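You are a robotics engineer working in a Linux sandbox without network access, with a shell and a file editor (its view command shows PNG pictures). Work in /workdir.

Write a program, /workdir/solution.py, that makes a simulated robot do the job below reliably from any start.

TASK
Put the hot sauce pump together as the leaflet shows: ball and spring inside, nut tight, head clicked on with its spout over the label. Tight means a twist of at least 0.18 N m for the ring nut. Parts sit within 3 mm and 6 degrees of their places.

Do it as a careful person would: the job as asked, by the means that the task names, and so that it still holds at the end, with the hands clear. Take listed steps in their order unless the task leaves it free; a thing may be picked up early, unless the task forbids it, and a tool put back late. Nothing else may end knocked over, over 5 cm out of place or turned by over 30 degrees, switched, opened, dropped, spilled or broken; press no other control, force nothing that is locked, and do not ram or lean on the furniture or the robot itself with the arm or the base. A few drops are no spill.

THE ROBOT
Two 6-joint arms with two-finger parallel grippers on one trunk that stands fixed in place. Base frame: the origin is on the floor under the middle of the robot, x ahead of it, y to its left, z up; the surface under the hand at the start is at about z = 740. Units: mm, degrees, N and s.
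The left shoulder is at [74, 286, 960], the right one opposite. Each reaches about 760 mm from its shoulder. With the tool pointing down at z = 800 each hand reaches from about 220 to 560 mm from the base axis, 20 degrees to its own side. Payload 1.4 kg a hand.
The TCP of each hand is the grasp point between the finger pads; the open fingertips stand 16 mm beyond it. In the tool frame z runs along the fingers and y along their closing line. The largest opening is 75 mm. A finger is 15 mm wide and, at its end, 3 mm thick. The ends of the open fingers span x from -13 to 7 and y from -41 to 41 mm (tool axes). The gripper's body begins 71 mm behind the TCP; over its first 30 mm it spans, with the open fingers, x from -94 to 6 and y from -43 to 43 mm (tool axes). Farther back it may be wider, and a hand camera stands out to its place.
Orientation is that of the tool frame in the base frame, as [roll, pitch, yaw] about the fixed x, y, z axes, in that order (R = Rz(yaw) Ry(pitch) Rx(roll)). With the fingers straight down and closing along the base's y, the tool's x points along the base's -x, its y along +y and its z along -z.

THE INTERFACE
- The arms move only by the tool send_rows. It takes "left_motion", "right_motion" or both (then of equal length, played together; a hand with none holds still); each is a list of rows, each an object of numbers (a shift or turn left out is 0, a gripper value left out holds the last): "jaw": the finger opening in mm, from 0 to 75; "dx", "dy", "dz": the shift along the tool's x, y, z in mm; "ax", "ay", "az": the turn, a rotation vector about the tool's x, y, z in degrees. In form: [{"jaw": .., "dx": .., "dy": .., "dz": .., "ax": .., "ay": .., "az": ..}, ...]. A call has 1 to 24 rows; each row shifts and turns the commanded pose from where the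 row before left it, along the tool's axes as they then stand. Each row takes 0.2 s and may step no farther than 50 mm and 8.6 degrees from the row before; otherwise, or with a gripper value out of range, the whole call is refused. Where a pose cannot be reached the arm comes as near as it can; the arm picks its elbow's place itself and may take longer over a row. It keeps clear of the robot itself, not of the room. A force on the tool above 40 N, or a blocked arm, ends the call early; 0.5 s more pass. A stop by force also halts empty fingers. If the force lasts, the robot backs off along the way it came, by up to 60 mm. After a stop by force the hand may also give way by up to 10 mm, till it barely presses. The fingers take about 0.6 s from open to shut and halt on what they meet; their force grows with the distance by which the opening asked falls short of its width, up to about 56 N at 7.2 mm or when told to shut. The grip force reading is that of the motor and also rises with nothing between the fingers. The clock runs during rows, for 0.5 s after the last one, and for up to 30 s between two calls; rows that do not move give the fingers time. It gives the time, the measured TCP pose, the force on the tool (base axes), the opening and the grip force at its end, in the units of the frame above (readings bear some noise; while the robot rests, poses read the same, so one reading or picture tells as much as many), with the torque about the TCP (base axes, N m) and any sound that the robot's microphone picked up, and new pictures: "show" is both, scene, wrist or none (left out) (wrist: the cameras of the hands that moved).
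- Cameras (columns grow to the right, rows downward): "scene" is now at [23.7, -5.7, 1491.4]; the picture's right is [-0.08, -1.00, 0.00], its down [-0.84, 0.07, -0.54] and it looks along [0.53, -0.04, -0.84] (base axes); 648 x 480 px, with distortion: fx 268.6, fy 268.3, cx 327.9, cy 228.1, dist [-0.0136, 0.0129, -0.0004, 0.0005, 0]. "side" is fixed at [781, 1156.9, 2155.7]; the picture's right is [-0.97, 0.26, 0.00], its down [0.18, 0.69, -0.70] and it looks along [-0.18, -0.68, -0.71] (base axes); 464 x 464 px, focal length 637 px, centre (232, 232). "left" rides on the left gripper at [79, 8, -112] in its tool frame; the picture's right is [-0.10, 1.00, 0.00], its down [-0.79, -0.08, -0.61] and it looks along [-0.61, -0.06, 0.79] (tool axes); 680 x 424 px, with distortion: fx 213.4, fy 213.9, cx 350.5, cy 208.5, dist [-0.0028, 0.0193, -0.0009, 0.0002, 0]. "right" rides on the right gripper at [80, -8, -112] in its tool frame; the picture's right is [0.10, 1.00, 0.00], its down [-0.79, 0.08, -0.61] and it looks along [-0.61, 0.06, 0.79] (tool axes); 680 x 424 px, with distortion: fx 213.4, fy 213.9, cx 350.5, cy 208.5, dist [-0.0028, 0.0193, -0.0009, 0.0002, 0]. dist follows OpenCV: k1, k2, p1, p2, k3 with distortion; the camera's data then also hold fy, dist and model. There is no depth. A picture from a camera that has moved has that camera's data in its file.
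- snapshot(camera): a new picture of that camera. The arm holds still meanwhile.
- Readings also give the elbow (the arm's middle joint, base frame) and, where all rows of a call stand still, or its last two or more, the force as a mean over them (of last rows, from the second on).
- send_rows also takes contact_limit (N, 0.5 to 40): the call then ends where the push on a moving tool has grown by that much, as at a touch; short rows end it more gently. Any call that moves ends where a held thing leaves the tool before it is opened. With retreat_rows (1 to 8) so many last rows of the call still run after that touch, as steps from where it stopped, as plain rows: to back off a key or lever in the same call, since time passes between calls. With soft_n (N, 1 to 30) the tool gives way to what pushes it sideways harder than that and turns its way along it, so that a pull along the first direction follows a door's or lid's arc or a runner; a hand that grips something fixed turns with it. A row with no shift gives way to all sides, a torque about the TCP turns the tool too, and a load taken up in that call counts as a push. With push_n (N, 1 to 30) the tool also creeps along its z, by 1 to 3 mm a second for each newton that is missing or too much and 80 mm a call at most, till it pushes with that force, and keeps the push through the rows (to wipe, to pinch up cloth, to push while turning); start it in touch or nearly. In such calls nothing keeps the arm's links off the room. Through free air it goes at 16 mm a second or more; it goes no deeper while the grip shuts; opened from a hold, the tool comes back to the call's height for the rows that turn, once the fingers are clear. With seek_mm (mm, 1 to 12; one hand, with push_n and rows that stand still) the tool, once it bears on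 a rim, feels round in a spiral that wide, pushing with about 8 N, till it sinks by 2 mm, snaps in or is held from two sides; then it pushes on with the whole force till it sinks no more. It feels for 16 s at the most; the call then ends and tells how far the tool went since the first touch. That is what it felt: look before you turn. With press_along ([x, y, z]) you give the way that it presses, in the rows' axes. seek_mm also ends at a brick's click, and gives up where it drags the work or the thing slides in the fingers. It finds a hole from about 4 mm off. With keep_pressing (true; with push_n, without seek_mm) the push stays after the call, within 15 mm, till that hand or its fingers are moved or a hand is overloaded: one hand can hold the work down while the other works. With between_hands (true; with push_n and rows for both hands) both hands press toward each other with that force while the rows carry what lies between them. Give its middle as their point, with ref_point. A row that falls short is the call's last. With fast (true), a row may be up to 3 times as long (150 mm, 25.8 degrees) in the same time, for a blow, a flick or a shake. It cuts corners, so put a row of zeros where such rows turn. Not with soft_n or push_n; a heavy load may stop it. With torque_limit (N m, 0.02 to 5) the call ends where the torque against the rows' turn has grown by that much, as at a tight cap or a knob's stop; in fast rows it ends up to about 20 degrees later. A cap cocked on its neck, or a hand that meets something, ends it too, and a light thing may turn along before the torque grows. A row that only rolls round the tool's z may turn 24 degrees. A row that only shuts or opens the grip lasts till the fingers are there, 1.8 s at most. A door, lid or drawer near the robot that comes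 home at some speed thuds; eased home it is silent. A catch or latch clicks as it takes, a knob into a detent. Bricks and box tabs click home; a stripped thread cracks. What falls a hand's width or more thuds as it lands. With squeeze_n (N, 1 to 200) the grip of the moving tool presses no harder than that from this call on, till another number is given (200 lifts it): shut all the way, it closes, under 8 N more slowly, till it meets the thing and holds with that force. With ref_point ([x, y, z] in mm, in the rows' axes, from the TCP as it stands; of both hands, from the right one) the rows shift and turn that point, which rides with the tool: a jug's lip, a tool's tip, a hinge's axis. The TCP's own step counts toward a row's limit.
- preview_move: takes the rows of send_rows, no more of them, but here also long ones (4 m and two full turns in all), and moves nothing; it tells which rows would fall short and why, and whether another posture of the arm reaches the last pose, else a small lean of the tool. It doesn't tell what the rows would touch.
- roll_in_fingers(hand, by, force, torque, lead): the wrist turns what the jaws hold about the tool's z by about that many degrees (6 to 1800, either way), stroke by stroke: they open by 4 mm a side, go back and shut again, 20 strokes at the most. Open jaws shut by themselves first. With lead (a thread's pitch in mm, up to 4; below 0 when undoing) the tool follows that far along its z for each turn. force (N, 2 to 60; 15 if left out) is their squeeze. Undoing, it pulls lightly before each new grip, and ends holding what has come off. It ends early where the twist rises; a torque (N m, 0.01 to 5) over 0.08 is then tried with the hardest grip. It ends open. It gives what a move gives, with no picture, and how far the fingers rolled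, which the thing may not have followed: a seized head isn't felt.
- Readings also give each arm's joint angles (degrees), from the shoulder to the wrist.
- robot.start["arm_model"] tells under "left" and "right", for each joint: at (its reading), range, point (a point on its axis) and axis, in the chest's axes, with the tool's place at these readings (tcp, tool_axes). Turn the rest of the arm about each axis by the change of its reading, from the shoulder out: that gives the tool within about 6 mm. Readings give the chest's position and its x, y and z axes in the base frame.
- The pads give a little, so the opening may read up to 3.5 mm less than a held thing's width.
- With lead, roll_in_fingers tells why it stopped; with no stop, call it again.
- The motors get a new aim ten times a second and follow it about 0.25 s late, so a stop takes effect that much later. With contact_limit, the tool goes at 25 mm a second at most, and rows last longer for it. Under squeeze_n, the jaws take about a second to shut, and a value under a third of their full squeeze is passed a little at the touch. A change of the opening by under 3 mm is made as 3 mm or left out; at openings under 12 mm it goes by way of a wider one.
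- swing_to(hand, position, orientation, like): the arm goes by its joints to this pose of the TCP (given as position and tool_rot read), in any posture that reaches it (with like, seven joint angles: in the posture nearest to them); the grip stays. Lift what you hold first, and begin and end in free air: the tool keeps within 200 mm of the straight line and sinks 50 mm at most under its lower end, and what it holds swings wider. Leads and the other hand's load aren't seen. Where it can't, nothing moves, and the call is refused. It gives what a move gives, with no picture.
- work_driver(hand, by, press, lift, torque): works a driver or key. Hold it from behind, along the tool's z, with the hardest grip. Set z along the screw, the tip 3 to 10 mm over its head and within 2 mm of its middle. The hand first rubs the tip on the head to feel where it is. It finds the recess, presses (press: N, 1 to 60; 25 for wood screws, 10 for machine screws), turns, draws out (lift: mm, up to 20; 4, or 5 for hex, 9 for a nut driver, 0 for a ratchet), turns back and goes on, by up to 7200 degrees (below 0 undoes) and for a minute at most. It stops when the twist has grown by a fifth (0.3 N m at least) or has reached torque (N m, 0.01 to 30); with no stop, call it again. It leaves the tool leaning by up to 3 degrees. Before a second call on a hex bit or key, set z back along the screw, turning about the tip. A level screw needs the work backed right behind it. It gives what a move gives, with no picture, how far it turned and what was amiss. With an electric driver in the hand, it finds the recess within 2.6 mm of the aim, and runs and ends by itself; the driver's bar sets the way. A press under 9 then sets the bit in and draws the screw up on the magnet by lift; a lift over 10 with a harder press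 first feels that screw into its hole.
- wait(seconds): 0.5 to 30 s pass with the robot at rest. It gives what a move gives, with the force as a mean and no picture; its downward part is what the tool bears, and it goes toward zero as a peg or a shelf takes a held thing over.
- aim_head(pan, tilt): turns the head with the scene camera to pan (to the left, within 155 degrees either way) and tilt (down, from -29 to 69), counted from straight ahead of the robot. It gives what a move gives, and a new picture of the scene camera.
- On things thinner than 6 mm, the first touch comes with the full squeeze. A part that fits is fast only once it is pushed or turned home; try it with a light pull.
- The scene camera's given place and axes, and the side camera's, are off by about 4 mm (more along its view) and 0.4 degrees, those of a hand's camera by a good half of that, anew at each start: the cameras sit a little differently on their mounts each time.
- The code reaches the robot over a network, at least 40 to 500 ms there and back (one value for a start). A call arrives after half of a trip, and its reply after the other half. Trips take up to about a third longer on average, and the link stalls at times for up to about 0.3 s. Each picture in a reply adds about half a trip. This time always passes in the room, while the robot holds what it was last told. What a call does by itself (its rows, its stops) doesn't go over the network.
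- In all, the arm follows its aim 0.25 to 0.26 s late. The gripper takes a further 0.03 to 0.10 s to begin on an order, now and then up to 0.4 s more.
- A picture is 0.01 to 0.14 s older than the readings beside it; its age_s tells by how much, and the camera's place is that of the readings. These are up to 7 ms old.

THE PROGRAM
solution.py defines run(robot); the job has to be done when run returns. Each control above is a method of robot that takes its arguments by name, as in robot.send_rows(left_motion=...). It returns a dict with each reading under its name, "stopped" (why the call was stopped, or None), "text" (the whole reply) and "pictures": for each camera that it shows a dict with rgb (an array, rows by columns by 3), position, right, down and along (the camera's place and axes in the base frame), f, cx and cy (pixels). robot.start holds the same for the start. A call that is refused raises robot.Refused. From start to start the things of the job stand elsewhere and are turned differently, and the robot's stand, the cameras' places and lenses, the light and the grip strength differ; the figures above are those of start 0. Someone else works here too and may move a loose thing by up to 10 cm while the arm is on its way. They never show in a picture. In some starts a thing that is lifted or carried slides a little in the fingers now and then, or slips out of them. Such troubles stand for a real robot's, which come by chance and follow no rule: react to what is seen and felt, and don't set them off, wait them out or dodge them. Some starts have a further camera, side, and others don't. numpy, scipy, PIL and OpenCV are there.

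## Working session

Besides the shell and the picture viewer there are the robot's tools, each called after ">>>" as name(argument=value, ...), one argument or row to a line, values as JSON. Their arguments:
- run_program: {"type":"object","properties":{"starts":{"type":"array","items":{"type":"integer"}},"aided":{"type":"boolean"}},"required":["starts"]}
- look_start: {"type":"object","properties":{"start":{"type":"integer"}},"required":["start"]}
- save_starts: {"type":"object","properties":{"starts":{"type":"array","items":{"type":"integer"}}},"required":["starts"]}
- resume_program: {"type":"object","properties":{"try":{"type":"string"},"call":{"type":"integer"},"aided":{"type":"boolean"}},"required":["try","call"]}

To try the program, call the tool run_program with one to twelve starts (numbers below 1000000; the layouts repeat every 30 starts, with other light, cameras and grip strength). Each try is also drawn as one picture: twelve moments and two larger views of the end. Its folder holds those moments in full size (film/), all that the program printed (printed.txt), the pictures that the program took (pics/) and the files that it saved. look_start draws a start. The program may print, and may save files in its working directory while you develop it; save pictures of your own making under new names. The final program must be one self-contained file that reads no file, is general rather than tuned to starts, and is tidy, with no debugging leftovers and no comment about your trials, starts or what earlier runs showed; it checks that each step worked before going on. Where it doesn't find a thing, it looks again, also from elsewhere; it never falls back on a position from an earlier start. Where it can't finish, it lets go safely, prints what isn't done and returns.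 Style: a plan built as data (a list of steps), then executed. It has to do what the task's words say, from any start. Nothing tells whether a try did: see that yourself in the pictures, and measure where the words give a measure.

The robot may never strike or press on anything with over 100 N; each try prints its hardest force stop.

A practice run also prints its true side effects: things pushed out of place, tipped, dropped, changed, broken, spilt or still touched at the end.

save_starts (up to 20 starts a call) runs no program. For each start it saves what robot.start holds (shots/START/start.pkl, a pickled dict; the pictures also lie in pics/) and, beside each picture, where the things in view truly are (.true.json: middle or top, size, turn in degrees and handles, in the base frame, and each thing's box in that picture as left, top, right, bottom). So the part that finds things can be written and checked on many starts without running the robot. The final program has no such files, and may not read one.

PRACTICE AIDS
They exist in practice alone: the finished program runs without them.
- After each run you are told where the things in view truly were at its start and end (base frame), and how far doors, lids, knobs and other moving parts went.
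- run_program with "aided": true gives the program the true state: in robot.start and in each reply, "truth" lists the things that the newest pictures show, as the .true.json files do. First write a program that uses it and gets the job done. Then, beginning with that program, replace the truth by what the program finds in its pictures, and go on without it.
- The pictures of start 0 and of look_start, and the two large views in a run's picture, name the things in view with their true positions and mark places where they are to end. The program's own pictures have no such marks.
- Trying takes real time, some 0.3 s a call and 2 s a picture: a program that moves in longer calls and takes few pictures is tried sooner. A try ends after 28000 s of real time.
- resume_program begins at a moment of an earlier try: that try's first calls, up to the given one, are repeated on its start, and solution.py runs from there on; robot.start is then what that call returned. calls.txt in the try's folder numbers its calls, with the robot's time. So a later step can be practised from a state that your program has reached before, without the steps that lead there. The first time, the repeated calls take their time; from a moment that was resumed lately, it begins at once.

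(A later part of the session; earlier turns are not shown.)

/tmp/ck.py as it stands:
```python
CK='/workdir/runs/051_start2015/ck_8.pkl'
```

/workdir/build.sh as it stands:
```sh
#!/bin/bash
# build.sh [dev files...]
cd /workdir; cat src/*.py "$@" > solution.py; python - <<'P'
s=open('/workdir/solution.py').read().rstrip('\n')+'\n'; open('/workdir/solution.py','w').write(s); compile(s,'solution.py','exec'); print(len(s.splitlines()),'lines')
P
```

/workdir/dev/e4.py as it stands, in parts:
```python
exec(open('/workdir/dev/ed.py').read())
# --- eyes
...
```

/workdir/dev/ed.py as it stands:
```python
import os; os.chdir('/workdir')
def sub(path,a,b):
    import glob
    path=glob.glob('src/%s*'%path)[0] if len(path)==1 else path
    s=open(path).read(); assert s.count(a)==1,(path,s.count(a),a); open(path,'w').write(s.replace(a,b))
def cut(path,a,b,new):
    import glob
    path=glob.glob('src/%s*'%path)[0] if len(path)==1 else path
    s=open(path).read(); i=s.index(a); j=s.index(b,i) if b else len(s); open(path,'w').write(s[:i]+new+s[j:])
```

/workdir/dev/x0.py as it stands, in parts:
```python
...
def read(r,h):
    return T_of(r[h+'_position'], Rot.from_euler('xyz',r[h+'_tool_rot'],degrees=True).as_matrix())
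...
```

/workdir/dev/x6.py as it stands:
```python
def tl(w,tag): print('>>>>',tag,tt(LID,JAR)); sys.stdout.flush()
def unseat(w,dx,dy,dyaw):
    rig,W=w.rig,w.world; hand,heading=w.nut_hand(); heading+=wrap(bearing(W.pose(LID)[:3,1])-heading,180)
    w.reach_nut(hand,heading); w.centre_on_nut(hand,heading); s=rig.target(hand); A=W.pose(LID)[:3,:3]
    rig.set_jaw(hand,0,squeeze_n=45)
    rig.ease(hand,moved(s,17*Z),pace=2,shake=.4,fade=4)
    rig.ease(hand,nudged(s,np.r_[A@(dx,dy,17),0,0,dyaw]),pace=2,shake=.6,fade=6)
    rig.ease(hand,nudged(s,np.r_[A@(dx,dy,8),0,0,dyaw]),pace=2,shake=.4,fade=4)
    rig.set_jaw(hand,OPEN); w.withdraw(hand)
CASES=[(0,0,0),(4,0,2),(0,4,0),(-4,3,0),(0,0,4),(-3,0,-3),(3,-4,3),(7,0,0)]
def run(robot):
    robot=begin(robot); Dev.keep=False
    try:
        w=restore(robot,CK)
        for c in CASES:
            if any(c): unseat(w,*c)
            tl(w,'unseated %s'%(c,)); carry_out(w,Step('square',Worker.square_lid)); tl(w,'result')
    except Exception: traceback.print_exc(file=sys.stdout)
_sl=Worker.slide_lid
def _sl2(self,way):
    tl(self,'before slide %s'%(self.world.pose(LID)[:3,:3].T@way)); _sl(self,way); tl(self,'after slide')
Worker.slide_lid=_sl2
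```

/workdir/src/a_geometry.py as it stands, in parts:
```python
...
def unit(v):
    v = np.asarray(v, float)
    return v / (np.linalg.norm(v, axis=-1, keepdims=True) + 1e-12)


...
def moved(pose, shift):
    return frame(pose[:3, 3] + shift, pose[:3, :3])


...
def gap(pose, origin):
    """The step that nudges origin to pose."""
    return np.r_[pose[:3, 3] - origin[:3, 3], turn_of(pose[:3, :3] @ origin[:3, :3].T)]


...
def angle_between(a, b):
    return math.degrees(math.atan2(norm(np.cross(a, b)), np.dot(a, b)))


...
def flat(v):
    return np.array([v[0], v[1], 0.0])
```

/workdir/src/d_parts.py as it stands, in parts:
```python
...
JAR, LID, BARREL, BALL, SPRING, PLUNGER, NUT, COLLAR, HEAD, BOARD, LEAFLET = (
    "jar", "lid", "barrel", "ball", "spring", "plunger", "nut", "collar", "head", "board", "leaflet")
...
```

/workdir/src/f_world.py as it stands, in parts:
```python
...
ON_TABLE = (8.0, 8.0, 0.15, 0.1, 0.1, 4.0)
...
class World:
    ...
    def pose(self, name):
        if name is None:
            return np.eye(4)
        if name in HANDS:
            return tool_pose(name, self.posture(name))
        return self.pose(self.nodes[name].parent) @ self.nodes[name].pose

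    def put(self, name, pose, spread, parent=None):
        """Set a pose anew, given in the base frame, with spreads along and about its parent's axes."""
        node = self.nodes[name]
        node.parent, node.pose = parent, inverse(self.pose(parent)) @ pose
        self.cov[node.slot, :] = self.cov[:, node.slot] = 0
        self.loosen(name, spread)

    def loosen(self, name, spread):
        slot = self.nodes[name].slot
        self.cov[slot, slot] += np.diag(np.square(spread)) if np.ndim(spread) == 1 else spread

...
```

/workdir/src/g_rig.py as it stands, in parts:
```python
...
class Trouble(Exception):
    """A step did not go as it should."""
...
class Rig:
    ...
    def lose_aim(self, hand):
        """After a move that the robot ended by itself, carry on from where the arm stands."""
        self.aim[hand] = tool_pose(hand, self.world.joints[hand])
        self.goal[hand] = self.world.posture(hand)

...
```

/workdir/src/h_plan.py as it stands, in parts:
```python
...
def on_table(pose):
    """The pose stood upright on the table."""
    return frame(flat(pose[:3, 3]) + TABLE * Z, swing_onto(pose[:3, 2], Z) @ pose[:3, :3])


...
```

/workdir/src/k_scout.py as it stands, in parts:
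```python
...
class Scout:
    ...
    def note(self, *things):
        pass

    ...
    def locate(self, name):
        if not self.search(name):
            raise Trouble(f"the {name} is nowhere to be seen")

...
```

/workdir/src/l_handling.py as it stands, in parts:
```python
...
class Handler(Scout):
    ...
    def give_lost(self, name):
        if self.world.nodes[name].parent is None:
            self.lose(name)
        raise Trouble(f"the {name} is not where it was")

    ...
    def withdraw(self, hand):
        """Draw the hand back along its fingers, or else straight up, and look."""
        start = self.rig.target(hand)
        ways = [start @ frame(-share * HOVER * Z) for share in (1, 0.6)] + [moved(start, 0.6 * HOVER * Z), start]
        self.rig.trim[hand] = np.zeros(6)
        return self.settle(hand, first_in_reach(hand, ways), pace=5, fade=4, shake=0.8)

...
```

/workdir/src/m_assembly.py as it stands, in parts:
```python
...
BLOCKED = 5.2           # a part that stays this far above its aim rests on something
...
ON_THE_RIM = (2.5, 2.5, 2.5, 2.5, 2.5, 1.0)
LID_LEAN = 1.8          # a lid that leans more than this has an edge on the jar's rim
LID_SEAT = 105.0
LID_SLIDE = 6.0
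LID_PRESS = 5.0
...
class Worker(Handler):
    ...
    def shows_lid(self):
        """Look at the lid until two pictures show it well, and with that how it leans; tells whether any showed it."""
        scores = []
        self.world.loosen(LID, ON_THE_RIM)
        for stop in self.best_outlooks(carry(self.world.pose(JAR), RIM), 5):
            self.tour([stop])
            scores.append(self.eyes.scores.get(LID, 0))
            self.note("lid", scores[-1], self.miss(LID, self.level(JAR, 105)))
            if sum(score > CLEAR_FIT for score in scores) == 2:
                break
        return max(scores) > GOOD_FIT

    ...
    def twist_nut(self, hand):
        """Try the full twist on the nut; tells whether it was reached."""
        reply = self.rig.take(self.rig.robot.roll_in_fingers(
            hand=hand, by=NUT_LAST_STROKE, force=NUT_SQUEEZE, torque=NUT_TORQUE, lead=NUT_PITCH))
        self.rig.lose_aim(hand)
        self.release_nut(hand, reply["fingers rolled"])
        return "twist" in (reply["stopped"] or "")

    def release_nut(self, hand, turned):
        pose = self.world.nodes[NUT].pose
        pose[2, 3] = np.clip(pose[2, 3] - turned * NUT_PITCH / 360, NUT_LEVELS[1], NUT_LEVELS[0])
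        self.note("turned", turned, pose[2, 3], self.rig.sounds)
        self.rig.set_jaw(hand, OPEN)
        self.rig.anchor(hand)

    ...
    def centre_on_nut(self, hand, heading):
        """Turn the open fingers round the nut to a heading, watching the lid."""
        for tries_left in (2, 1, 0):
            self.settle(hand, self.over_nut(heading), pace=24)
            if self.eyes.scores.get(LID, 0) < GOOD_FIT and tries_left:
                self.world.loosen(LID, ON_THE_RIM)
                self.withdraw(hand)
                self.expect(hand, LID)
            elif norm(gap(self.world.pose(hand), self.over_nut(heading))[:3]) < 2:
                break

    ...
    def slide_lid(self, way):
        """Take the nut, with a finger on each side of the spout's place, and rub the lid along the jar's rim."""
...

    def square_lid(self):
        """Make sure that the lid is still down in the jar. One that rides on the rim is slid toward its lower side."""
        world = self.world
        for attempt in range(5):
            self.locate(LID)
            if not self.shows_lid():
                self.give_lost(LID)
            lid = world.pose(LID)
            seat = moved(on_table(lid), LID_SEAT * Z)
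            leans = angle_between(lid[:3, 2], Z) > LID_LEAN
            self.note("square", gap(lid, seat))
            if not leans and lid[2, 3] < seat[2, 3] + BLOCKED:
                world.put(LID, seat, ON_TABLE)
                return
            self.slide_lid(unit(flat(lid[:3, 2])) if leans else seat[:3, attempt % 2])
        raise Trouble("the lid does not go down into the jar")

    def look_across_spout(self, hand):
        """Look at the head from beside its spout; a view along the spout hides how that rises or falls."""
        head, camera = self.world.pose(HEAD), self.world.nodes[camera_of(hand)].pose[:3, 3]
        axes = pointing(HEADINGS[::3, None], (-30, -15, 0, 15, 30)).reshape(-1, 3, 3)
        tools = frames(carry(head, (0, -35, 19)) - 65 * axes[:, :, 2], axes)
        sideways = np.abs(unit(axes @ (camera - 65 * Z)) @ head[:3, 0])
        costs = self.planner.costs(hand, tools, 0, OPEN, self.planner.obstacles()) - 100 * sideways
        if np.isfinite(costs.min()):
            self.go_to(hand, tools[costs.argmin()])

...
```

>>> resume_program(
  try="051_start2015",
  call=337,
  aided=true,
)

```text
start 2015: the program ran to its end; ended at 2415 s after 436 calls; force stops 0; side effects: none; picture: runs/055_start2015/film.png
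truly, at the start (base frame, mm): steel sauce jar middle [409.0, -84.0, 796.0], turned -115.0 degrees; pump lid middle [628.0, -61.0, 755.0], turned 172.0 degrees; pump barrel middle [480.0, -322.0, 806.0], turned 131.0 degrees; valve ball middle [560.0, -410.0, 747.0], turned -109.0 degrees; pump spring middle [400.0, -416.0, 760.0], turned 87.0 degrees; pump plunger middle [626.0, -217.0, 780.0], turned 58.0 degrees; portion collar middle [523.0, 303.0, 747.0], turned 25.0 degrees; ring nut middle [484.0, -471.0, 750.0], turned 172.0 degrees; spout head middle [540.0, 152.0, 754.0], turned -35.0 degrees; drying board middle [480.0, -280.0, 762.0], turned -96.0 degrees
truly, at the end (base frame, mm): steel sauce jar middle [310.0, -55.0, 796.0], turned -114.0 degrees; pump lid middle [310.0, -54.0, 860.0], turned -113.0 degrees; pump plunger middle [310.0, -54.0, 885.0], turned 126.0 degrees; portion collar middle [523.0, 303.0, 747.0], turned 25.0 degrees; ring nut middle [310.0, -54.0, 871.0], turned -128.0 degrees; spout head middle [540.0, 152.0, 754.0], turned -35.0 degrees; drying board middle [480.0, -280.0, 762.0], turned -96.0 degrees
```

```bash
cd /workdir && grep -E ">>>>|square|TROUBLE|EXC|Error" runs/055_start2015/out.txt | grep -v ===== | cut -c1-170
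```

```text
>>>> unseated (0, 0, 0) lid [310, -55] z[845, 875] yaw-115.0 tilt0 | jar [310, -55] z[740, 853] yaw-114.0 tilt0
  [5 1084s] square [ 0.    0.    2.55 -0.45  0.18 -0.  ]
>>>> result lid [310, -55] z[845, 875] yaw-115.0 tilt0 | jar [310, -55] z[740, 853] yaw-114.0 tilt0
>>>> unseated (4, 0, 2) lid [309, -57] z[845, 884] yaw-112.0 tilt4 | jar [310, -55] z[740, 853] yaw-114.0 tilt0
  [25 1146s] square [ 0.    0.    4.1  -4.21  2.31  0.  ]
>>>> before slide [-0.99  0.11  0.08] lid [309, -57] z[845, 884] yaw-112.0 tilt4 | jar [310, -55] z[740, 853] yaw-114.0 tilt0
>>>> after slide lid [310, -55] z[845, 884] yaw-113.0 tilt4 | jar [310, -55] z[740, 853] yaw-114.0 tilt0
  [44 1210s] square [ 0.    0.    4.84 -3.87  1.96 -0.  ]
>>>> before slide [-0.99  0.08  0.08] lid [310, -55] z[845, 884] yaw-113.0 tilt4 | jar [310, -55] z[740, 853] yaw-114.0 tilt0
>>>> after slide lid [310, -54] z[845, 875] yaw-114.0 tilt0 | jar [310, -55] z[740, 853] yaw-114.0 tilt0
  [59 1260s] square [ 0.    0.    1.32 -0.47  0.35 -0.  ]
>>>> result lid [310, -54] z[845, 875] yaw-114.0 tilt0 | jar [310, -55] z[740, 853] yaw-114.0 tilt0
>>>> unseated (0, 4, 0) lid [313, -55] z[845, 883] yaw-113.0 tilt3 | jar [310, -55] z[740, 853] yaw-114.0 tilt0
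  [78 1318s] square [ 0.    0.    1.99 -1.48 -2.05 -0.  ]
>>>> before slide [-0.22 -0.97  0.04] lid [313, -55] z[845, 883] yaw-113.0 tilt3 | jar [310, -55] z[740, 853] yaw-114.0 tilt0
>>>> after slide lid [310, -54] z[845, 875] yaw-113.0 tilt0 | jar [310, -55] z[740, 853] yaw-114.0 tilt0
  [96 1375s] square [ 0.    0.    0.2  -0.37  0.5   0.  ]
>>>> result lid [310, -54] z[845, 875] yaw-113.0 tilt0 | jar [310, -55] z[740, 853] yaw-114.0 tilt0
>>>> unseated (-4, 3, 0) lid [315, -52] z[845, 890] yaw-114.0 tilt5 | jar [310, -55] z[740, 853] yaw-114.0 tilt0
  [115 1433s] square [ 0.    0.    4.74  2.21 -3.26  0.  ]
>>>> before slide [ 0.85 -0.53  0.07] lid [315, -52] z[845, 890] yaw-114.0 tilt5 | jar [310, -55] z[740, 853] yaw-114.0 tilt0
>>>> after slide lid [312, -56] z[845, 883] yaw-114.0 tilt3 | jar [310, -55] z[740, 853] yaw-114.0 tilt0
  [137 1497s] square [ 0.    0.    1.8  -1.46 -2.33 -0.  ]
>>>> before slide [-0.14 -0.99  0.05] lid [312, -56] z[845, 883] yaw-114.0 tilt3 | jar [310, -55] z[740, 853] yaw-114.0 tilt0
>>>> after slide lid [309, -54] z[845, 875] yaw-114.0 tilt0 | jar [310, -55] z[740, 853] yaw-114.0 tilt0
  [153 1545s] square [ 0.    0.   -1.84 -0.21  0.22  0.  ]
>>>> result lid [309, -54] z[845, 875] yaw-114.0 tilt0 | jar [310, -55] z[740, 853] yaw-114.0 tilt0
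>>>> unseated (0, 0, 4) lid [313, -55] z[853, 883] yaw-110.0 tilt0 | jar [310, -55] z[740, 853] yaw-114.0 tilt0
  [172 1603s] square [0.   0.   3.59 0.28 0.28 0.  ]
>>>> result lid [313, -55] z[853, 883] yaw-110.0 tilt0 | jar [310, -55] z[740, 853] yaw-114.0 tilt0
>>>> unseated (-3, 0, -3) lid [313, -56] z[845, 884] yaw-113.0 tilt3 | jar [310, -55] z[740, 853] yaw-114.0 tilt0
  [194 1670s] square [ 0.    0.    0.51 -1.21 -4.13  0.  ]
>>>> before slide [ 0.12 -0.99  0.08] lid [313, -56] z[845, 884] yaw-113.0 tilt3 | jar [310, -55] z[740, 853] yaw-114.0 tilt0
>>>> after slide lid [312, -55] z[845, 883] yaw-113.0 tilt3 | jar [310, -55] z[740, 853] yaw-114.0 tilt0
  [210 1721s] square [ 0.    0.    0.29 -1.13 -2.8   0.  ]
>>>> before slide [ 0.02 -1.    0.05] lid [312, -55] z[845, 883] yaw-113.0 tilt3 | jar [310, -55] z[740, 853] yaw-114.0 tilt0
>>>> after slide lid [309, -54] z[845, 875] yaw-113.0 tilt0 | jar [310, -55] z[740, 853] yaw-114.0 tilt0
  [228 1778s] square [ 0.    0.    0.98 -1.1  -0.92  0.  ]
>>>> result lid [309, -54] z[845, 875] yaw-113.0 tilt0 | jar [310, -55] z[740, 853] yaw-114.0 tilt0
>>>> unseated (3, -4, 3) lid [307, -56] z[845, 887] yaw-111.0 tilt4 | jar [310, -55] z[740, 853] yaw-114.0 tilt0
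  [250 1844s] square [ 0.    0.    4.97 -1.55  3.59 -0.  ]
>>>> before slide [-0.7   0.71  0.07] lid [307, -56] z[845, 887] yaw-111.0 tilt4 | jar [310, -55] z[740, 853] yaw-114.0 tilt0
>>>> after slide lid [307, -54] z[845, 883] yaw-113.0 tilt3 | jar [310, -55] z[740, 853] yaw-114.0 tilt0
  [266 1894s] square [ 0.    0.    3.93  0.76  2.75 -0.  ]
>>>> before slide [-0.13  0.99  0.05] lid [307, -54] z[845, 883] yaw-113.0 tilt3 | jar [310, -55] z[740, 853] yaw-114.0 tilt0
>>>> after slide lid [307, -54] z[845, 883] yaw-113.0 tilt3 | jar [310, -55] z[740, 853] yaw-114.0 tilt0
  [287 1958s] square [ 0.    0.    4.22  0.89  3.15 -0.  ]
>>>> before slide [-0.11  0.99  0.06] lid [307, -54] z[845, 883] yaw-113.0 tilt3 | jar [310, -55] z[740, 853] yaw-114.0 tilt0
>>>> after slide lid [308, -55] z[845, 883] yaw-113.0 tilt3 | jar [310, -55] z[740, 853] yaw-114.0 tilt0
  [304 2012s] square [ 0.    0.    4.51  0.85  3.02 -0.  ]
>>>> before slide [-0.12  0.99  0.05] lid [308, -55] z[845, 883] yaw-113.0 tilt3 | jar [310, -55] z[740, 853] yaw-114.0 tilt0
>>>> after slide lid [310, -55] z[845, 875] yaw-113.0 tilt0 | jar [310, -55] z[740, 853] yaw-114.0 tilt0
  [321 2068s] square [ 0.    0.    0.75 -0.29  0.03  0.  ]
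>>>> result lid [310, -55] z[845, 875] yaw-113.0 tilt0 | jar [310, -55] z[740, 853] yaw-114.0 tilt0
>>>> unseated (7, 0, 0) lid [308, -61] z[845, 884] yaw-113.0 tilt4 | jar [310, -55] z[740, 853] yaw-114.0 tilt0
  [344 2134s] square [ 0.    0.    4.66 -4.07  2.07 -0.  ]
>>>> before slide [-0.99  0.07  0.08] lid [308, -61] z[845, 884] yaw-113.0 tilt4 | jar [310, -55] z[740, 853] yaw-114.0 tilt0
>>>> after slide lid [308, -60] z[845, 884] yaw-113.0 tilt4 | jar [310, -55] z[740, 853] yaw-114.0 tilt0
  [360 2184s] square [ 0.    0.    5.07 -4.72  3.36  0.  ]
>>>> before slide [-0.98  0.2   0.1 ] lid [308, -60] z[845, 884] yaw-113.0 tilt4 | jar [310, -55] z[740, 853] yaw-114.0 tilt0
>>>> after slide lid [308, -58] z[845, 884] yaw-113.0 tilt4 | jar [310, -55] z[740, 853] yaw-114.0 tilt0
  [381 2248s] square [ 0.    0.    3.63 -4.68  2.1   0.  ]
>>>> before slide [-1.    0.01  0.09] lid [308, -58] z[845, 884] yaw-113.0 tilt4 | jar [310, -55] z[740, 853] yaw-114.0 tilt0
>>>> after slide lid [309, -57] z[845, 884] yaw-113.0 tilt4 | jar [310, -55] z[740, 853] yaw-114.0 tilt0
  [396 2295s] square [ 0.    0.    4.59 -4.5   1.87  0.  ]
>>>> before slide [-1.   -0.01  0.08] lid [309, -57] z[845, 884] yaw-113.0 tilt4 | jar [310, -55] z[740, 853] yaw-114.0 tilt0
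>>>> after slide lid [309, -56] z[845, 884] yaw-113.0 tilt4 | jar [310, -55] z[740, 853] yaw-114.0 tilt0
  [415 2353s] square [ 0.    0.    4.12 -4.56  2.03 -0.  ]
>>>> before slide [-1.    0.01  0.09] lid [309, -56] z[845, 884] yaw-113.0 tilt4 | jar [310, -55] z[740, 853] yaw-114.0 tilt0
>>>> after slide lid [310, -54] z[845, 875] yaw-113.0 tilt0 | jar [310, -55] z[740, 853] yaw-114.0 tilt0
  !! TROUBLE the lid does not go down into the jar @ square_lid < carry_out < carry_out < run < <module> < _run_code
square: the lid does not go down into the jar
  [436 2415s] square [ 0.    0.   -0.01 -0.49  0.09 -0.  ]
>>>> result lid [310, -54] z[845, 875] yaw-113.0 tilt0 | jar [310, -55] z[740, 853] yaw-114.0 tilt0
```

```bash
cd /workdir && cat > /tmp/e.py <<'EOF'
exec(open('/workdir/dev/ed.py').read())
s=open('/workdir/src/m_assembly.py').read()
a=s.index('    def square_lid(self):'); b=s.index('    def look_across_spout')
s=s[:a]+'''    def square_lid(self):
        """Make sure that the lid is still down in the jar. One with an edge on the rim is slid toward its lower side;
        one that lies level but seems too high is slid each way once, for an edge to drop in."""
        world, untried = self.world, [Y, X]
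        for _ in range(6):
            self.locate(LID)
            if not self.shows_lid():
                self.give_lost(LID)
            lid = world.pose(LID)
            seat = moved(on_table(lid), LID_SEAT * Z)
            self.note("square", gap(lid, seat))
            if angle_between(lid[:3, 2], Z) > LID_LEAN:
                self.slide_lid(unit(flat(lid[:3, 2])))
            elif lid[2, 3] > seat[2, 3] + BLOCKED and untried:
                self.slide_lid(seat[:3, :3] @ untried.pop())
            else:
                world.put(LID, seat, ON_TABLE)
                return
        raise Trouble("the lid does not go down into the jar")

'''+s[b:]
open('/workdir/src/m_assembly.py','w').write(s)
sub('m','LID_SLIDE = 6.0','LID_SLIDE = 11.0')
sub('m','''                self.world.loosen(LID, ON_THE_RIM)
                self.withdraw(hand)''','''                self.withdraw(hand)''')
sub('m','''        self.rig.lose_aim(hand)
        self.release_nut(hand, reply["fingers rolled"])''','''        self.rig.lose_aim(hand)
        self.world.loosen(LID, ON_THE_RIM)
        self.release_nut(hand, reply["fingers rolled"])''')
EOF
python /tmp/e.py; sed -i 's/    rig.set_jaw(hand,OPEN); w.withdraw(hand)/    rig.set_jaw(hand,OPEN); W.loosen(LID,ON_THE_RIM); w.centre_on_nut(hand,heading); w.withdraw(hand)/; s/^CASES=.*/CASES=[(0,0,4),(7,0,0),(3,-4,3),(0,0,-5),(-4,1,-2)]/' dev/x6.py; ./build.sh dev/hook.py dev/hook2.py dev/x6.py /tmp/ck.py
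```

```text
2874 lines
```

>>> resume_program(
  try="051_start2015",
  call=337,
  aided=true,
)

```text
start 2015: the program ran to its end; ended at 2187 s after 359 calls; force stops 0; side effects: none; picture: runs/056_start2015/film.png
truly, at the start (base frame, mm): steel sauce jar middle [409.0, -84.0, 796.0], turned -115.0 degrees; pump lid middle [628.0, -61.0, 755.0], turned 172.0 degrees; pump barrel middle [480.0, -322.0, 806.0], turned 131.0 degrees; valve ball middle [560.0, -410.0, 747.0], turned -109.0 degrees; pump spring middle [400.0, -416.0, 760.0], turned 87.0 degrees; pump plunger middle [626.0, -217.0, 780.0], turned 58.0 degrees; portion collar middle [523.0, 303.0, 747.0], turned 25.0 degrees; ring nut middle [484.0, -471.0, 750.0], turned 172.0 degrees; spout head middle [540.0, 152.0, 754.0], turned -35.0 degrees; drying board middle [480.0, -280.0, 762.0], turned -96.0 degrees
truly, at the end (base frame, mm): steel sauce jar middle [310.0, -55.0, 796.0], turned -114.0 degrees; pump lid middle [310.0, -55.0, 860.0], turned -114.0 degrees; pump plunger middle [310.0, -55.0, 885.0], turned 139.0 degrees; portion collar middle [523.0, 303.0, 747.0], turned 25.0 degrees; ring nut middle [310.0, -55.0, 871.0], turned -129.0 degrees; spout head middle [540.0, 152.0, 754.0], turned -35.0 degrees; drying board middle [480.0, -280.0, 762.0], turned -96.0 degrees
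```

```bash
cd /workdir && grep -E ">>>>|square|TROUBLE|EXC|Error" runs/056_start2015/out.txt | grep -v -E "=====|before slide|result" | cut -c1-150
```

```text
>>>> unseated (0, 0, 4) lid [312, -56] z[853, 883] yaw-111.0 tilt0 | jar [310, -55] z[740, 853] yaw-114.0 tilt0
  [21 1136s] square [ 0.    0.    9.34 -0.01  0.15 -0.  ]
>>>> after slide lid [311, -61] z[845, 889] yaw-110.0 tilt5 | jar [310, -55] z[740, 853] yaw-114.0 tilt0
  [44 1203s] square [ 0.    0.   10.06 -4.82  1.23 -0.  ]
>>>> after slide lid [311, -58] z[845, 887] yaw-110.0 tilt5 | jar [310, -55] z[740, 853] yaw-114.0 tilt0
  [65 1268s] square [ 0.    0.    7.01 -4.75  0.41 -0.  ]
>>>> after slide lid [310, -57] z[845, 886] yaw-111.0 tilt4 | jar [310, -55] z[740, 853] yaw-114.0 tilt0
  [82 1320s] square [ 0.    0.    6.29 -4.82  1.13  0.  ]
>>>> after slide lid [310, -55] z[845, 884] yaw-112.0 tilt4 | jar [310, -55] z[740, 853] yaw-114.0 tilt0
  [101 1380s] square [ 0.    0.    5.09 -4.35  2.13 -0.  ]
>>>> after slide lid [310, -54] z[845, 875] yaw-114.0 tilt0 | jar [310, -55] z[740, 853] yaw-114.0 tilt0
  [120 1438s] square [ 0.    0.    0.98 -0.58  0.48  0.  ]
>>>> unseated (7, 0, 0) lid [307, -58] z[845, 884] yaw-114.0 tilt4 | jar [310, -55] z[740, 853] yaw-114.0 tilt0
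  [140 1503s] square [ 0.    0.    4.1  -4.19  2.45 -0.  ]
>>>> after slide lid [310, -54] z[845, 875] yaw-114.0 tilt0 | jar [310, -55] z[740, 853] yaw-114.0 tilt0
  [160 1563s] square [ 0.    0.   -0.21 -0.27  0.32 -0.  ]
>>>> unseated (3, -4, 3) lid [307, -55] z[845, 886] yaw-111.0 tilt4 | jar [310, -55] z[740, 853] yaw-114.0 tilt0
  [184 1636s] square [ 0.    0.    5.57 -0.87  3.75 -0.  ]
>>>> after slide lid [308, -55] z[845, 885] yaw-112.0 tilt3 | jar [310, -55] z[740, 853] yaw-114.0 tilt0
  [202 1692s] square [ 0.    0.    5.51 -0.2   3.46  0.  ]
>>>> after slide lid [310, -55] z[845, 875] yaw-113.0 tilt0 | jar [310, -55] z[740, 853] yaw-114.0 tilt0
  [220 1750s] square [ 0.    0.    0.6  -0.32  0.2  -0.  ]
>>>> unseated (0, 0, -5) lid [307, -56] z[845, 887] yaw-117.0 tilt5 | jar [310, -55] z[740, 853] yaw-114.0 tilt0
  [243 1822s] square [ 0.    0.    5.31 -3.42  3.12  0.  ]
>>>> after slide lid [308, -56] z[845, 885] yaw-117.0 tilt4 | jar [310, -55] z[740, 853] yaw-114.0 tilt0
  [263 1885s] square [ 0.    0.    4.24 -3.88  2.84 -0.  ]
>>>> after slide lid [309, -55] z[845, 884] yaw-116.0 tilt4 | jar [310, -55] z[740, 853] yaw-114.0 tilt0
  [282 1944s] square [ 0.    0.    3.38 -4.32  2.23 -0.  ]
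>>>> after slide lid [310, -54] z[845, 875] yaw-114.0 tilt0 | jar [310, -55] z[740, 853] yaw-114.0 tilt0
  [301 2003s] square [ 0.    0.   -1.13 -0.42  0.66  0.  ]
>>>> unseated (-4, 1, -2) lid [312, -53] z[845, 886] yaw-117.0 tilt4 | jar [310, -55] z[740, 853] yaw-114.0 tilt0
  [324 2080s] square [ 0.    0.    4.    3.55 -2.63  0.  ]
>>>> after slide lid [311, -54] z[845, 884] yaw-116.0 tilt4 | jar [310, -55] z[740, 853] yaw-114.0 tilt0
  [342 2138s] square [ 0.    0.    5.61  4.06 -2.07  0.  ]
>>>> after slide lid [310, -55] z[845, 875] yaw-114.0 tilt0 | jar [310, -55] z[740, 853] yaw-114.0 tilt0
  [359 2187s] square [ 0.    0.   -1.23 -0.15  0.54 -0.  ]
```

```bash
cd /workdir && grep "CKPT 11" runs/051*/out.txt; echo "CK='/workdir/runs/051_start1007/ck_11.pkl'; CASES=[(0,0,0),(4,0,2),(-2,4,0)]
_tl=tl
def tl(w,tag): print('>>>>',tag,tt(LID,JAR,HEAD))" > /tmp/ck.py; ./build.sh dev/hook.py dev/hook2.py dev/x6.py /tmp/ck.py
```

```text
runs/051_start1007/out.txt:CKPT 11 call 364
runs/051_start2004/out.txt:CKPT 11 call 487
runs/051_start2009/out.txt:CKPT 11 call 495
runs/051_start2015/out.txt:CKPT 11 call 413
runs/051_start2020/out.txt:CKPT 11 call 440
runs/051_start2025/out.txt:CKPT 11 call 447
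2876 lines
```

>>> resume_program(
  try="051_start1007",
  call=364,
  aided=true,
)

```text
start 1007: the program ran to its end; ended at 1615 s after 106 calls; force stops 0; side effects: none; picture: runs/057_start1007/film.png
truly, at the start (base frame, mm): steel sauce jar middle [511.0, -22.0, 796.0], turned -3.0 degrees; pump lid middle [594.0, 153.0, 755.0], turned -101.0 degrees; pump barrel middle [483.0, -387.0, 792.0], turned 108.0 degrees; valve ball middle [533.0, -375.0, 747.0], turned -78.0 degrees; pump spring middle [596.0, -224.0, 774.0], turned -71.0 degrees; pump plunger middle [394.0, -113.0, 780.0], turned 32.0 degrees; portion collar middle [445.0, 161.0, 747.0], turned -2.0 degrees; ring nut middle [388.0, -199.0, 750.0], turned 0.0 degrees; spout head middle [313.0, -13.0, 754.0], turned -29.0 degrees; drying board middle [610.0, -217.0, 762.0], turned -116.0 degrees
truly, at the end (base frame, mm): steel sauce jar middle [285.0, 65.0, 796.0], turned -4.0 degrees; pump lid middle [285.0, 66.0, 860.0], turned 177.0 degrees; pump plunger middle [285.0, 65.0, 886.0], turned 66.0 degrees; portion collar middle [285.0, 65.0, 889.0], turned -25.0 degrees; ring nut middle [285.0, 66.0, 871.0], turned 33.0 degrees; spout head middle [287.0, 22.0, 926.0], turned 3.0 degrees
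```

```bash
cd /workdir && grep -E ">>>>|square|TROUBLE|EXC|Error" runs/057_start1007/out.txt | grep -v -E "=====|before slide|result" | cut -c1-190; grep "pic" runs/057_start1007/out.txt | head -8
```

```text
>>>> unseated (0, 0, 0) lid [285, 65] z[845, 875] yaw176.0 tilt0 | jar [285, 65] z[740, 853] yaw-4.0 tilt0 | head [282, 22] z[911, 941] yaw-4.0 tilt1
  [4 1255s] square [ 0.    0.   -0.35  0.09  0.46  0.  ]
>>>> unseated (4, 0, 2) lid [285, 63] z[845, 883] yaw177.0 tilt3 | jar [285, 65] z[740, 853] yaw-4.0 tilt0 | head [284, 24] z[915, 950] yaw-1.0 tilt3
  [29 1341s] square [ 0.    0.    2.62 -3.32  0.42 -0.  ]
>>>> after slide lid [285, 66] z[845, 875] yaw177.0 tilt0 | jar [285, 65] z[740, 853] yaw-4.0 tilt0 | head [284, 23] z[911, 941] yaw-1.0 tilt1
  [43 1388s] square [ 0.    0.   -1.22 -0.43 -0.04 -0.  ]
>>>> unseated (-2, 4, 0) lid [282, 66] z[845, 884] yaw175.0 tilt4 | jar [285, 65] z[740, 853] yaw-4.0 tilt0 | head [288, 22] z[913, 947] yaw2.0 tilt4
  [68 1479s] square [ 0.    0.    0.34  0.25 -3.43 -0.  ]
>>>> after slide lid [277, 66] z[845, 884] yaw176.0 tilt4 | jar [285, 65] z[740, 853] yaw-4.0 tilt0 | head [284, 23] z[913, 947] yaw3.0 tilt6
  [90 1556s] square [ 0.    0.    6.27 -1.53  4.35  0.  ]
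>>>> after slide lid [285, 66] z[845, 875] yaw177.0 tilt0 | jar [285, 65] z[740, 853] yaw-4.0 tilt0 | head [287, 22] z[911, 942] yaw3.0 tilt1
  [106 1615s] square [ 0.    0.   -0.91 -0.23  0.38 -0.  ]
    pic 1 l lid 0.84 head 0.77
    pic 2 r lid 0.91 head 0.79
    pic 3 l lid 0.70 head 0.83
    pic 4 l lid 0.63 head 0.76
    pic 5 l lid 0.68 head 0.77
    pic 6 l lid 0.67 head 0.78
    pic 7 l lid 0.64 head 0.77
    pic 8 l lid 0.69 head 0.78
```

```bash
cd /workdir && grep -B14 -A3 "\[68 1479s\] square" runs/057_start1007/out.txt | cut -c1-170; sed -n '/def aim_spout/,/def clear_hands/p' src/m_assembly.py | head -8
```

```text
    pic 21 l lid 0.72 head 0.08
    pic 22 l lid 0.56 head 0.06
    pic 23 l lid 0.59 head 0.06
    pic 24 l lid 0.57 head 0.02
>>>> unseated (-2, 4, 0) lid [282, 66] z[845, 884] yaw175.0 tilt4 | jar [285, 65] z[740, 853] yaw-4.0 tilt0 | head [288, 22] z[913, 947] yaw2.0 tilt4
===== square
    pic 25 l lid 0.00 head 0.08
  [59 1446s] lid 0.0 [  1.62  -0.17  -2.19  -1.21 -11.66  -0.  ]
    pic 26 r lid 0.50 head 0.04
  [62 1457s] lid 0.5016396720570554 [ 0.6  -0.02 -0.3  -0.13 -4.32 -0.  ]
    pic 27 l lid 0.29 head 0.00
  [65 1468s] lid 0.2936371442903216 [ 0.6  -0.02 -0.3  -0.13 -4.32 -0.  ]
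    pic 28 r lid 0.55 board 0.63 head 0.10
  [68 1479s] lid 0.5506594575789903 [ 0.48  0.04 -0.19  0.25 -3.43 -0.  ]
  [68 1479s] square [ 0.    0.    0.34  0.25 -3.43 -0.  ]
>>>> before slide [-0.99 -0.15  0.06] lid [282, 66] z[845, 884] yaw175.0 tilt4 | jar [285, 65] z[740, 853] yaw-4.0 tilt0 | head [288, 22] z[913, 947] yaw2.0 tilt4
    pic 29 l lid 0.59 head 0.03
    pic 30 l lid 0.59 head 0.03
    def aim_spout(self):
        """Look at the head from two sides, and set it straight while it leans or its spout is not over the label."""
        rig, world = self.rig, self.world
        for lean in HEAD_LEANS:
            self.locate(LID)
            move = self.planner.best_move(HEAD, self.planner.takings(HEAD, world.pose(HEAD), 20), [self.level(HEAD, 0)], 0)
            if not move.hand:
                raise Trouble("neither hand can reach the head")
```

```bash
cd /workdir && sed -n '/\[43 1388s\] square/,/pic 25/p' runs/057_start1007/out.txt | cut -c1-170; python - <<'EOF'
import cv2,numpy as np
L=[cv2.resize(cv2.imread('runs/057_start1007/o%03d.jpg'%n),None,fx=.4,fy=.4,interpolation=cv2.INTER_AREA) for n in (18,19,20,22,24,26)]
cv2.imwrite('v/a.png',np.vstack([np.hstack(L[:3]),np.hstack(L[3:])]))
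EOF
```

```text
  [43 1388s] square [ 0.    0.   -1.22 -0.43 -0.04 -0.  ]
  TRUTH jar [285, 65] z[740, 853] yaw-4.0 tilt0 cpu 4
>>>> result lid [285, 66] z[845, 875] yaw177.0 tilt0 | jar [285, 65] z[740, 853] yaw-4.0 tilt0 | head [284, 23] z[911, 941] yaw-1.0 tilt1
    pic 18 l lid 0.72 head 0.00
    pic 19 l lid 0.68 head 0.80
    pic 20 l lid 0.71 head 0.82
    pic 21 l lid 0.72 head 0.08
    pic 22 l lid 0.56 head 0.06
    pic 23 l lid 0.59 head 0.06
    pic 24 l lid 0.57 head 0.02
>>>> unseated (-2, 4, 0) lid [282, 66] z[845, 884] yaw175.0 tilt4 | jar [285, 65] z[740, 853] yaw-4.0 tilt0 | head [288, 22] z[913, 947] yaw2.0 tilt4
===== square
    pic 25 l lid 0.00 head 0.08
```

View /workdir/v/a.png

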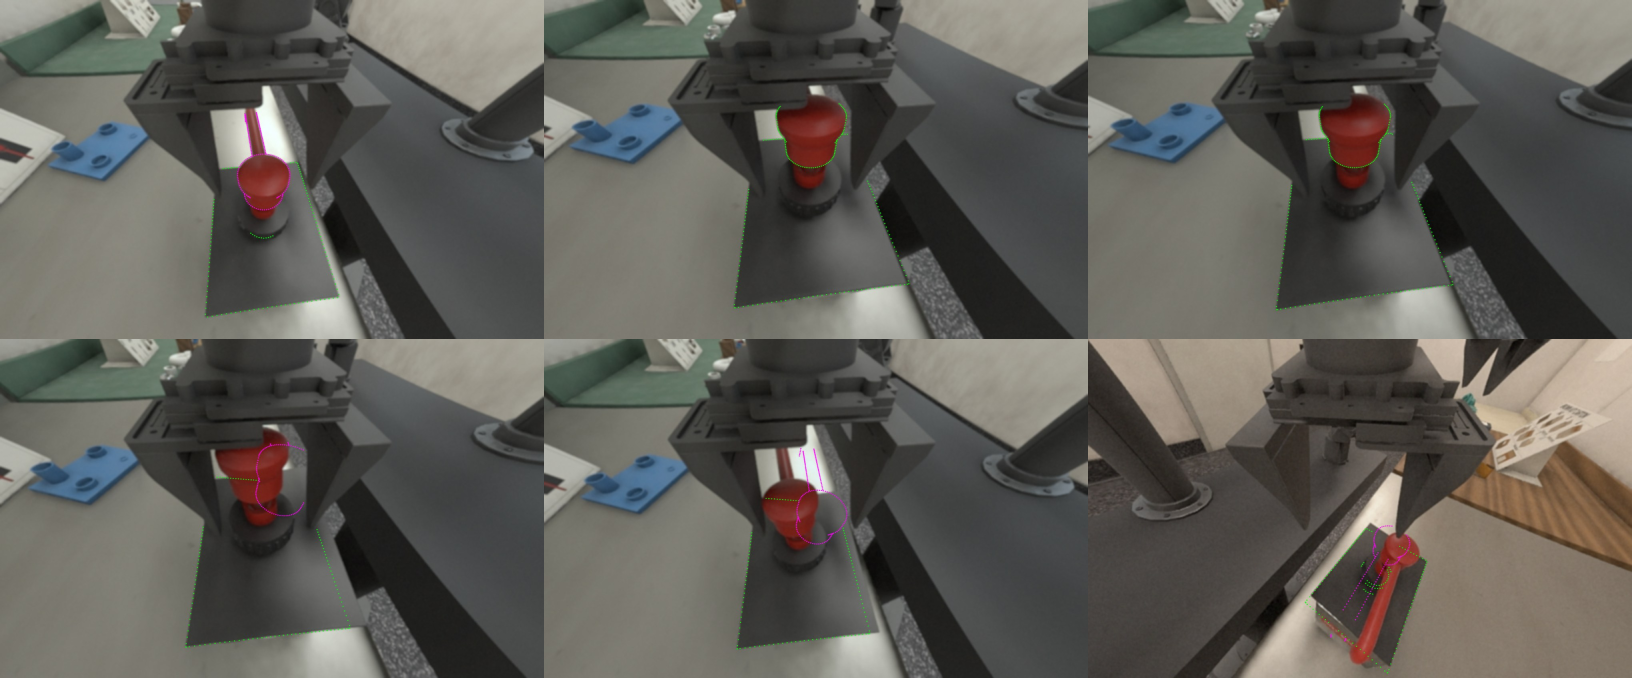

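```bash
cd /workdir && wc -l src/*.py && cat src/n_main.py && cat final.sh build.sh
```

```text
    92 src/a_geometry.py
   260 src/b_solids.py
   134 src/c_kinematics.py
    99 src/d_parts.py
   205 src/e_view.py
   185 src/f_world.py
   146 src/g_rig.py
   414 src/h_plan.py
    70 src/i_eyes.py
   250 src/j_find.py
   186 src/k_scout.py
   250 src/l_handling.py
   397 src/m_assembly.py
    60 src/n_main.py
  2748 total
# --------------------------------------------------------------------------- the job

ATTEMPTS = 10


@dataclass
class Step:
    what: str
    skill: callable
    fitting: Fitting = None


PLAN = [
    Step("find the parts", Worker.survey),
    Step("bring the jar within reach", Worker.fetch_jar),
    Step("put the lid on the jar", Worker.fit,
         Fitting(LID, JAR, mouth=118, play=1.0, way=(106,), further=(), seat=LID_SEAT)),
    Step("put the barrel into the lid", Worker.fit,
         Fitting(BARREL, LID, mouth=35, play=1.2, way=(22, 9, -3, -16), further=(-35, -55), seat=-71)),
    Step("drop the ball into the barrel", Worker.fit,
         Fitting(BALL, BARREL, mouth=108, play=2.0, way=(), further=(), seat=11, steepest=30)),
    Step("put the spring into the barrel", Worker.fit,
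         Fitting(SPRING, BARREL, mouth=109, play=1.0, way=(96,), further=(87,), seat=31)),
    Step("put the plunger into the barrel", Worker.fit,
         Fitting(PLUNGER, BARREL, mouth=109, play=0.7, way=(96, 84), further=(72,), seat=71)),
    Step("set the ring nut on the neck", Worker.fit,
         Fitting(NUT, LID, mouth=86, play=0.7, way=(70, 55, 38, 23), further=(), seat=25, guide=PLUNGER)),
    Step("tighten the ring nut", Worker.tighten),
    Step("see that the lid has stayed down", Worker.square_lid),
    Step("put the portion collar over the rod", Worker.fit,
         Fitting(COLLAR, LID, mouth=86, play=0.8, way=(73, 56, 43), further=(37,), seat=37)),
    Step("click the head on", Worker.fit,
         Fitting(HEAD, LID, mouth=86, play=0.6, way=(73,), further=(), seat=66, steepest=10)),
    Step("turn the spout over the label", Worker.aim_spout),
    Step("see that the lid is still down", Worker.square_lid),
    Step("take the hands away", Worker.clear_hands),
]


def carry_out(worker, step):
    """Try a step until it works, recovering in between; tells whether it did."""
    for attempt in range(ATTEMPTS):
        try:
            if attempt:
                worker.recover()
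            step.skill(worker, *[step.fitting] if step.fitting else [])
            return True
        except Exception as trouble:
            print(f"{step.what}: {trouble}")
    return False


def run(robot):
    worker = Worker(robot)
    for index, step in enumerate(PLAN):
        if not carry_out(worker, step):
            print("Not done: " + "; ".join(step.what for step in PLAN[index:]) + ".")
            carry_out(worker, Step("let go and take the hands away", Worker.give_up))
            return
    print("The pump is together.")
#!/bin/bash
cd /workdir; python - <<'P'
import glob,re
s=open('/workdir/dev/head.txt').read()+''.join(open(f).read() for f in sorted(glob.glob('/workdir/src/*.py')))
s=s.replace("    def note(self, *things):\n        pass\n\n","")
s=re.sub(r'(?m)^ +self\.note\(.*\n','',s)
s=re.sub(r'\n{4,}','\n\n\n',s).rstrip('\n')+'\n'
assert 'note(' not in s
compile(s,'solution.py','exec'); open('/workdir/solution.py','w').write(s); print(len(s.splitlines()),'lines, longest',max(map(len,s.splitlines())))
P
#!/bin/bash
# build.sh [dev files...]
cd /workdir; cat src/*.py "$@" > solution.py; python - <<'P'
s=open('/workdir/solution.py').read().rstrip('\n')+'\n'; open('/workdir/solution.py','w').write(s); compile(s,'solution.py','exec'); print(len(s.splitlines()),'lines')
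P
```

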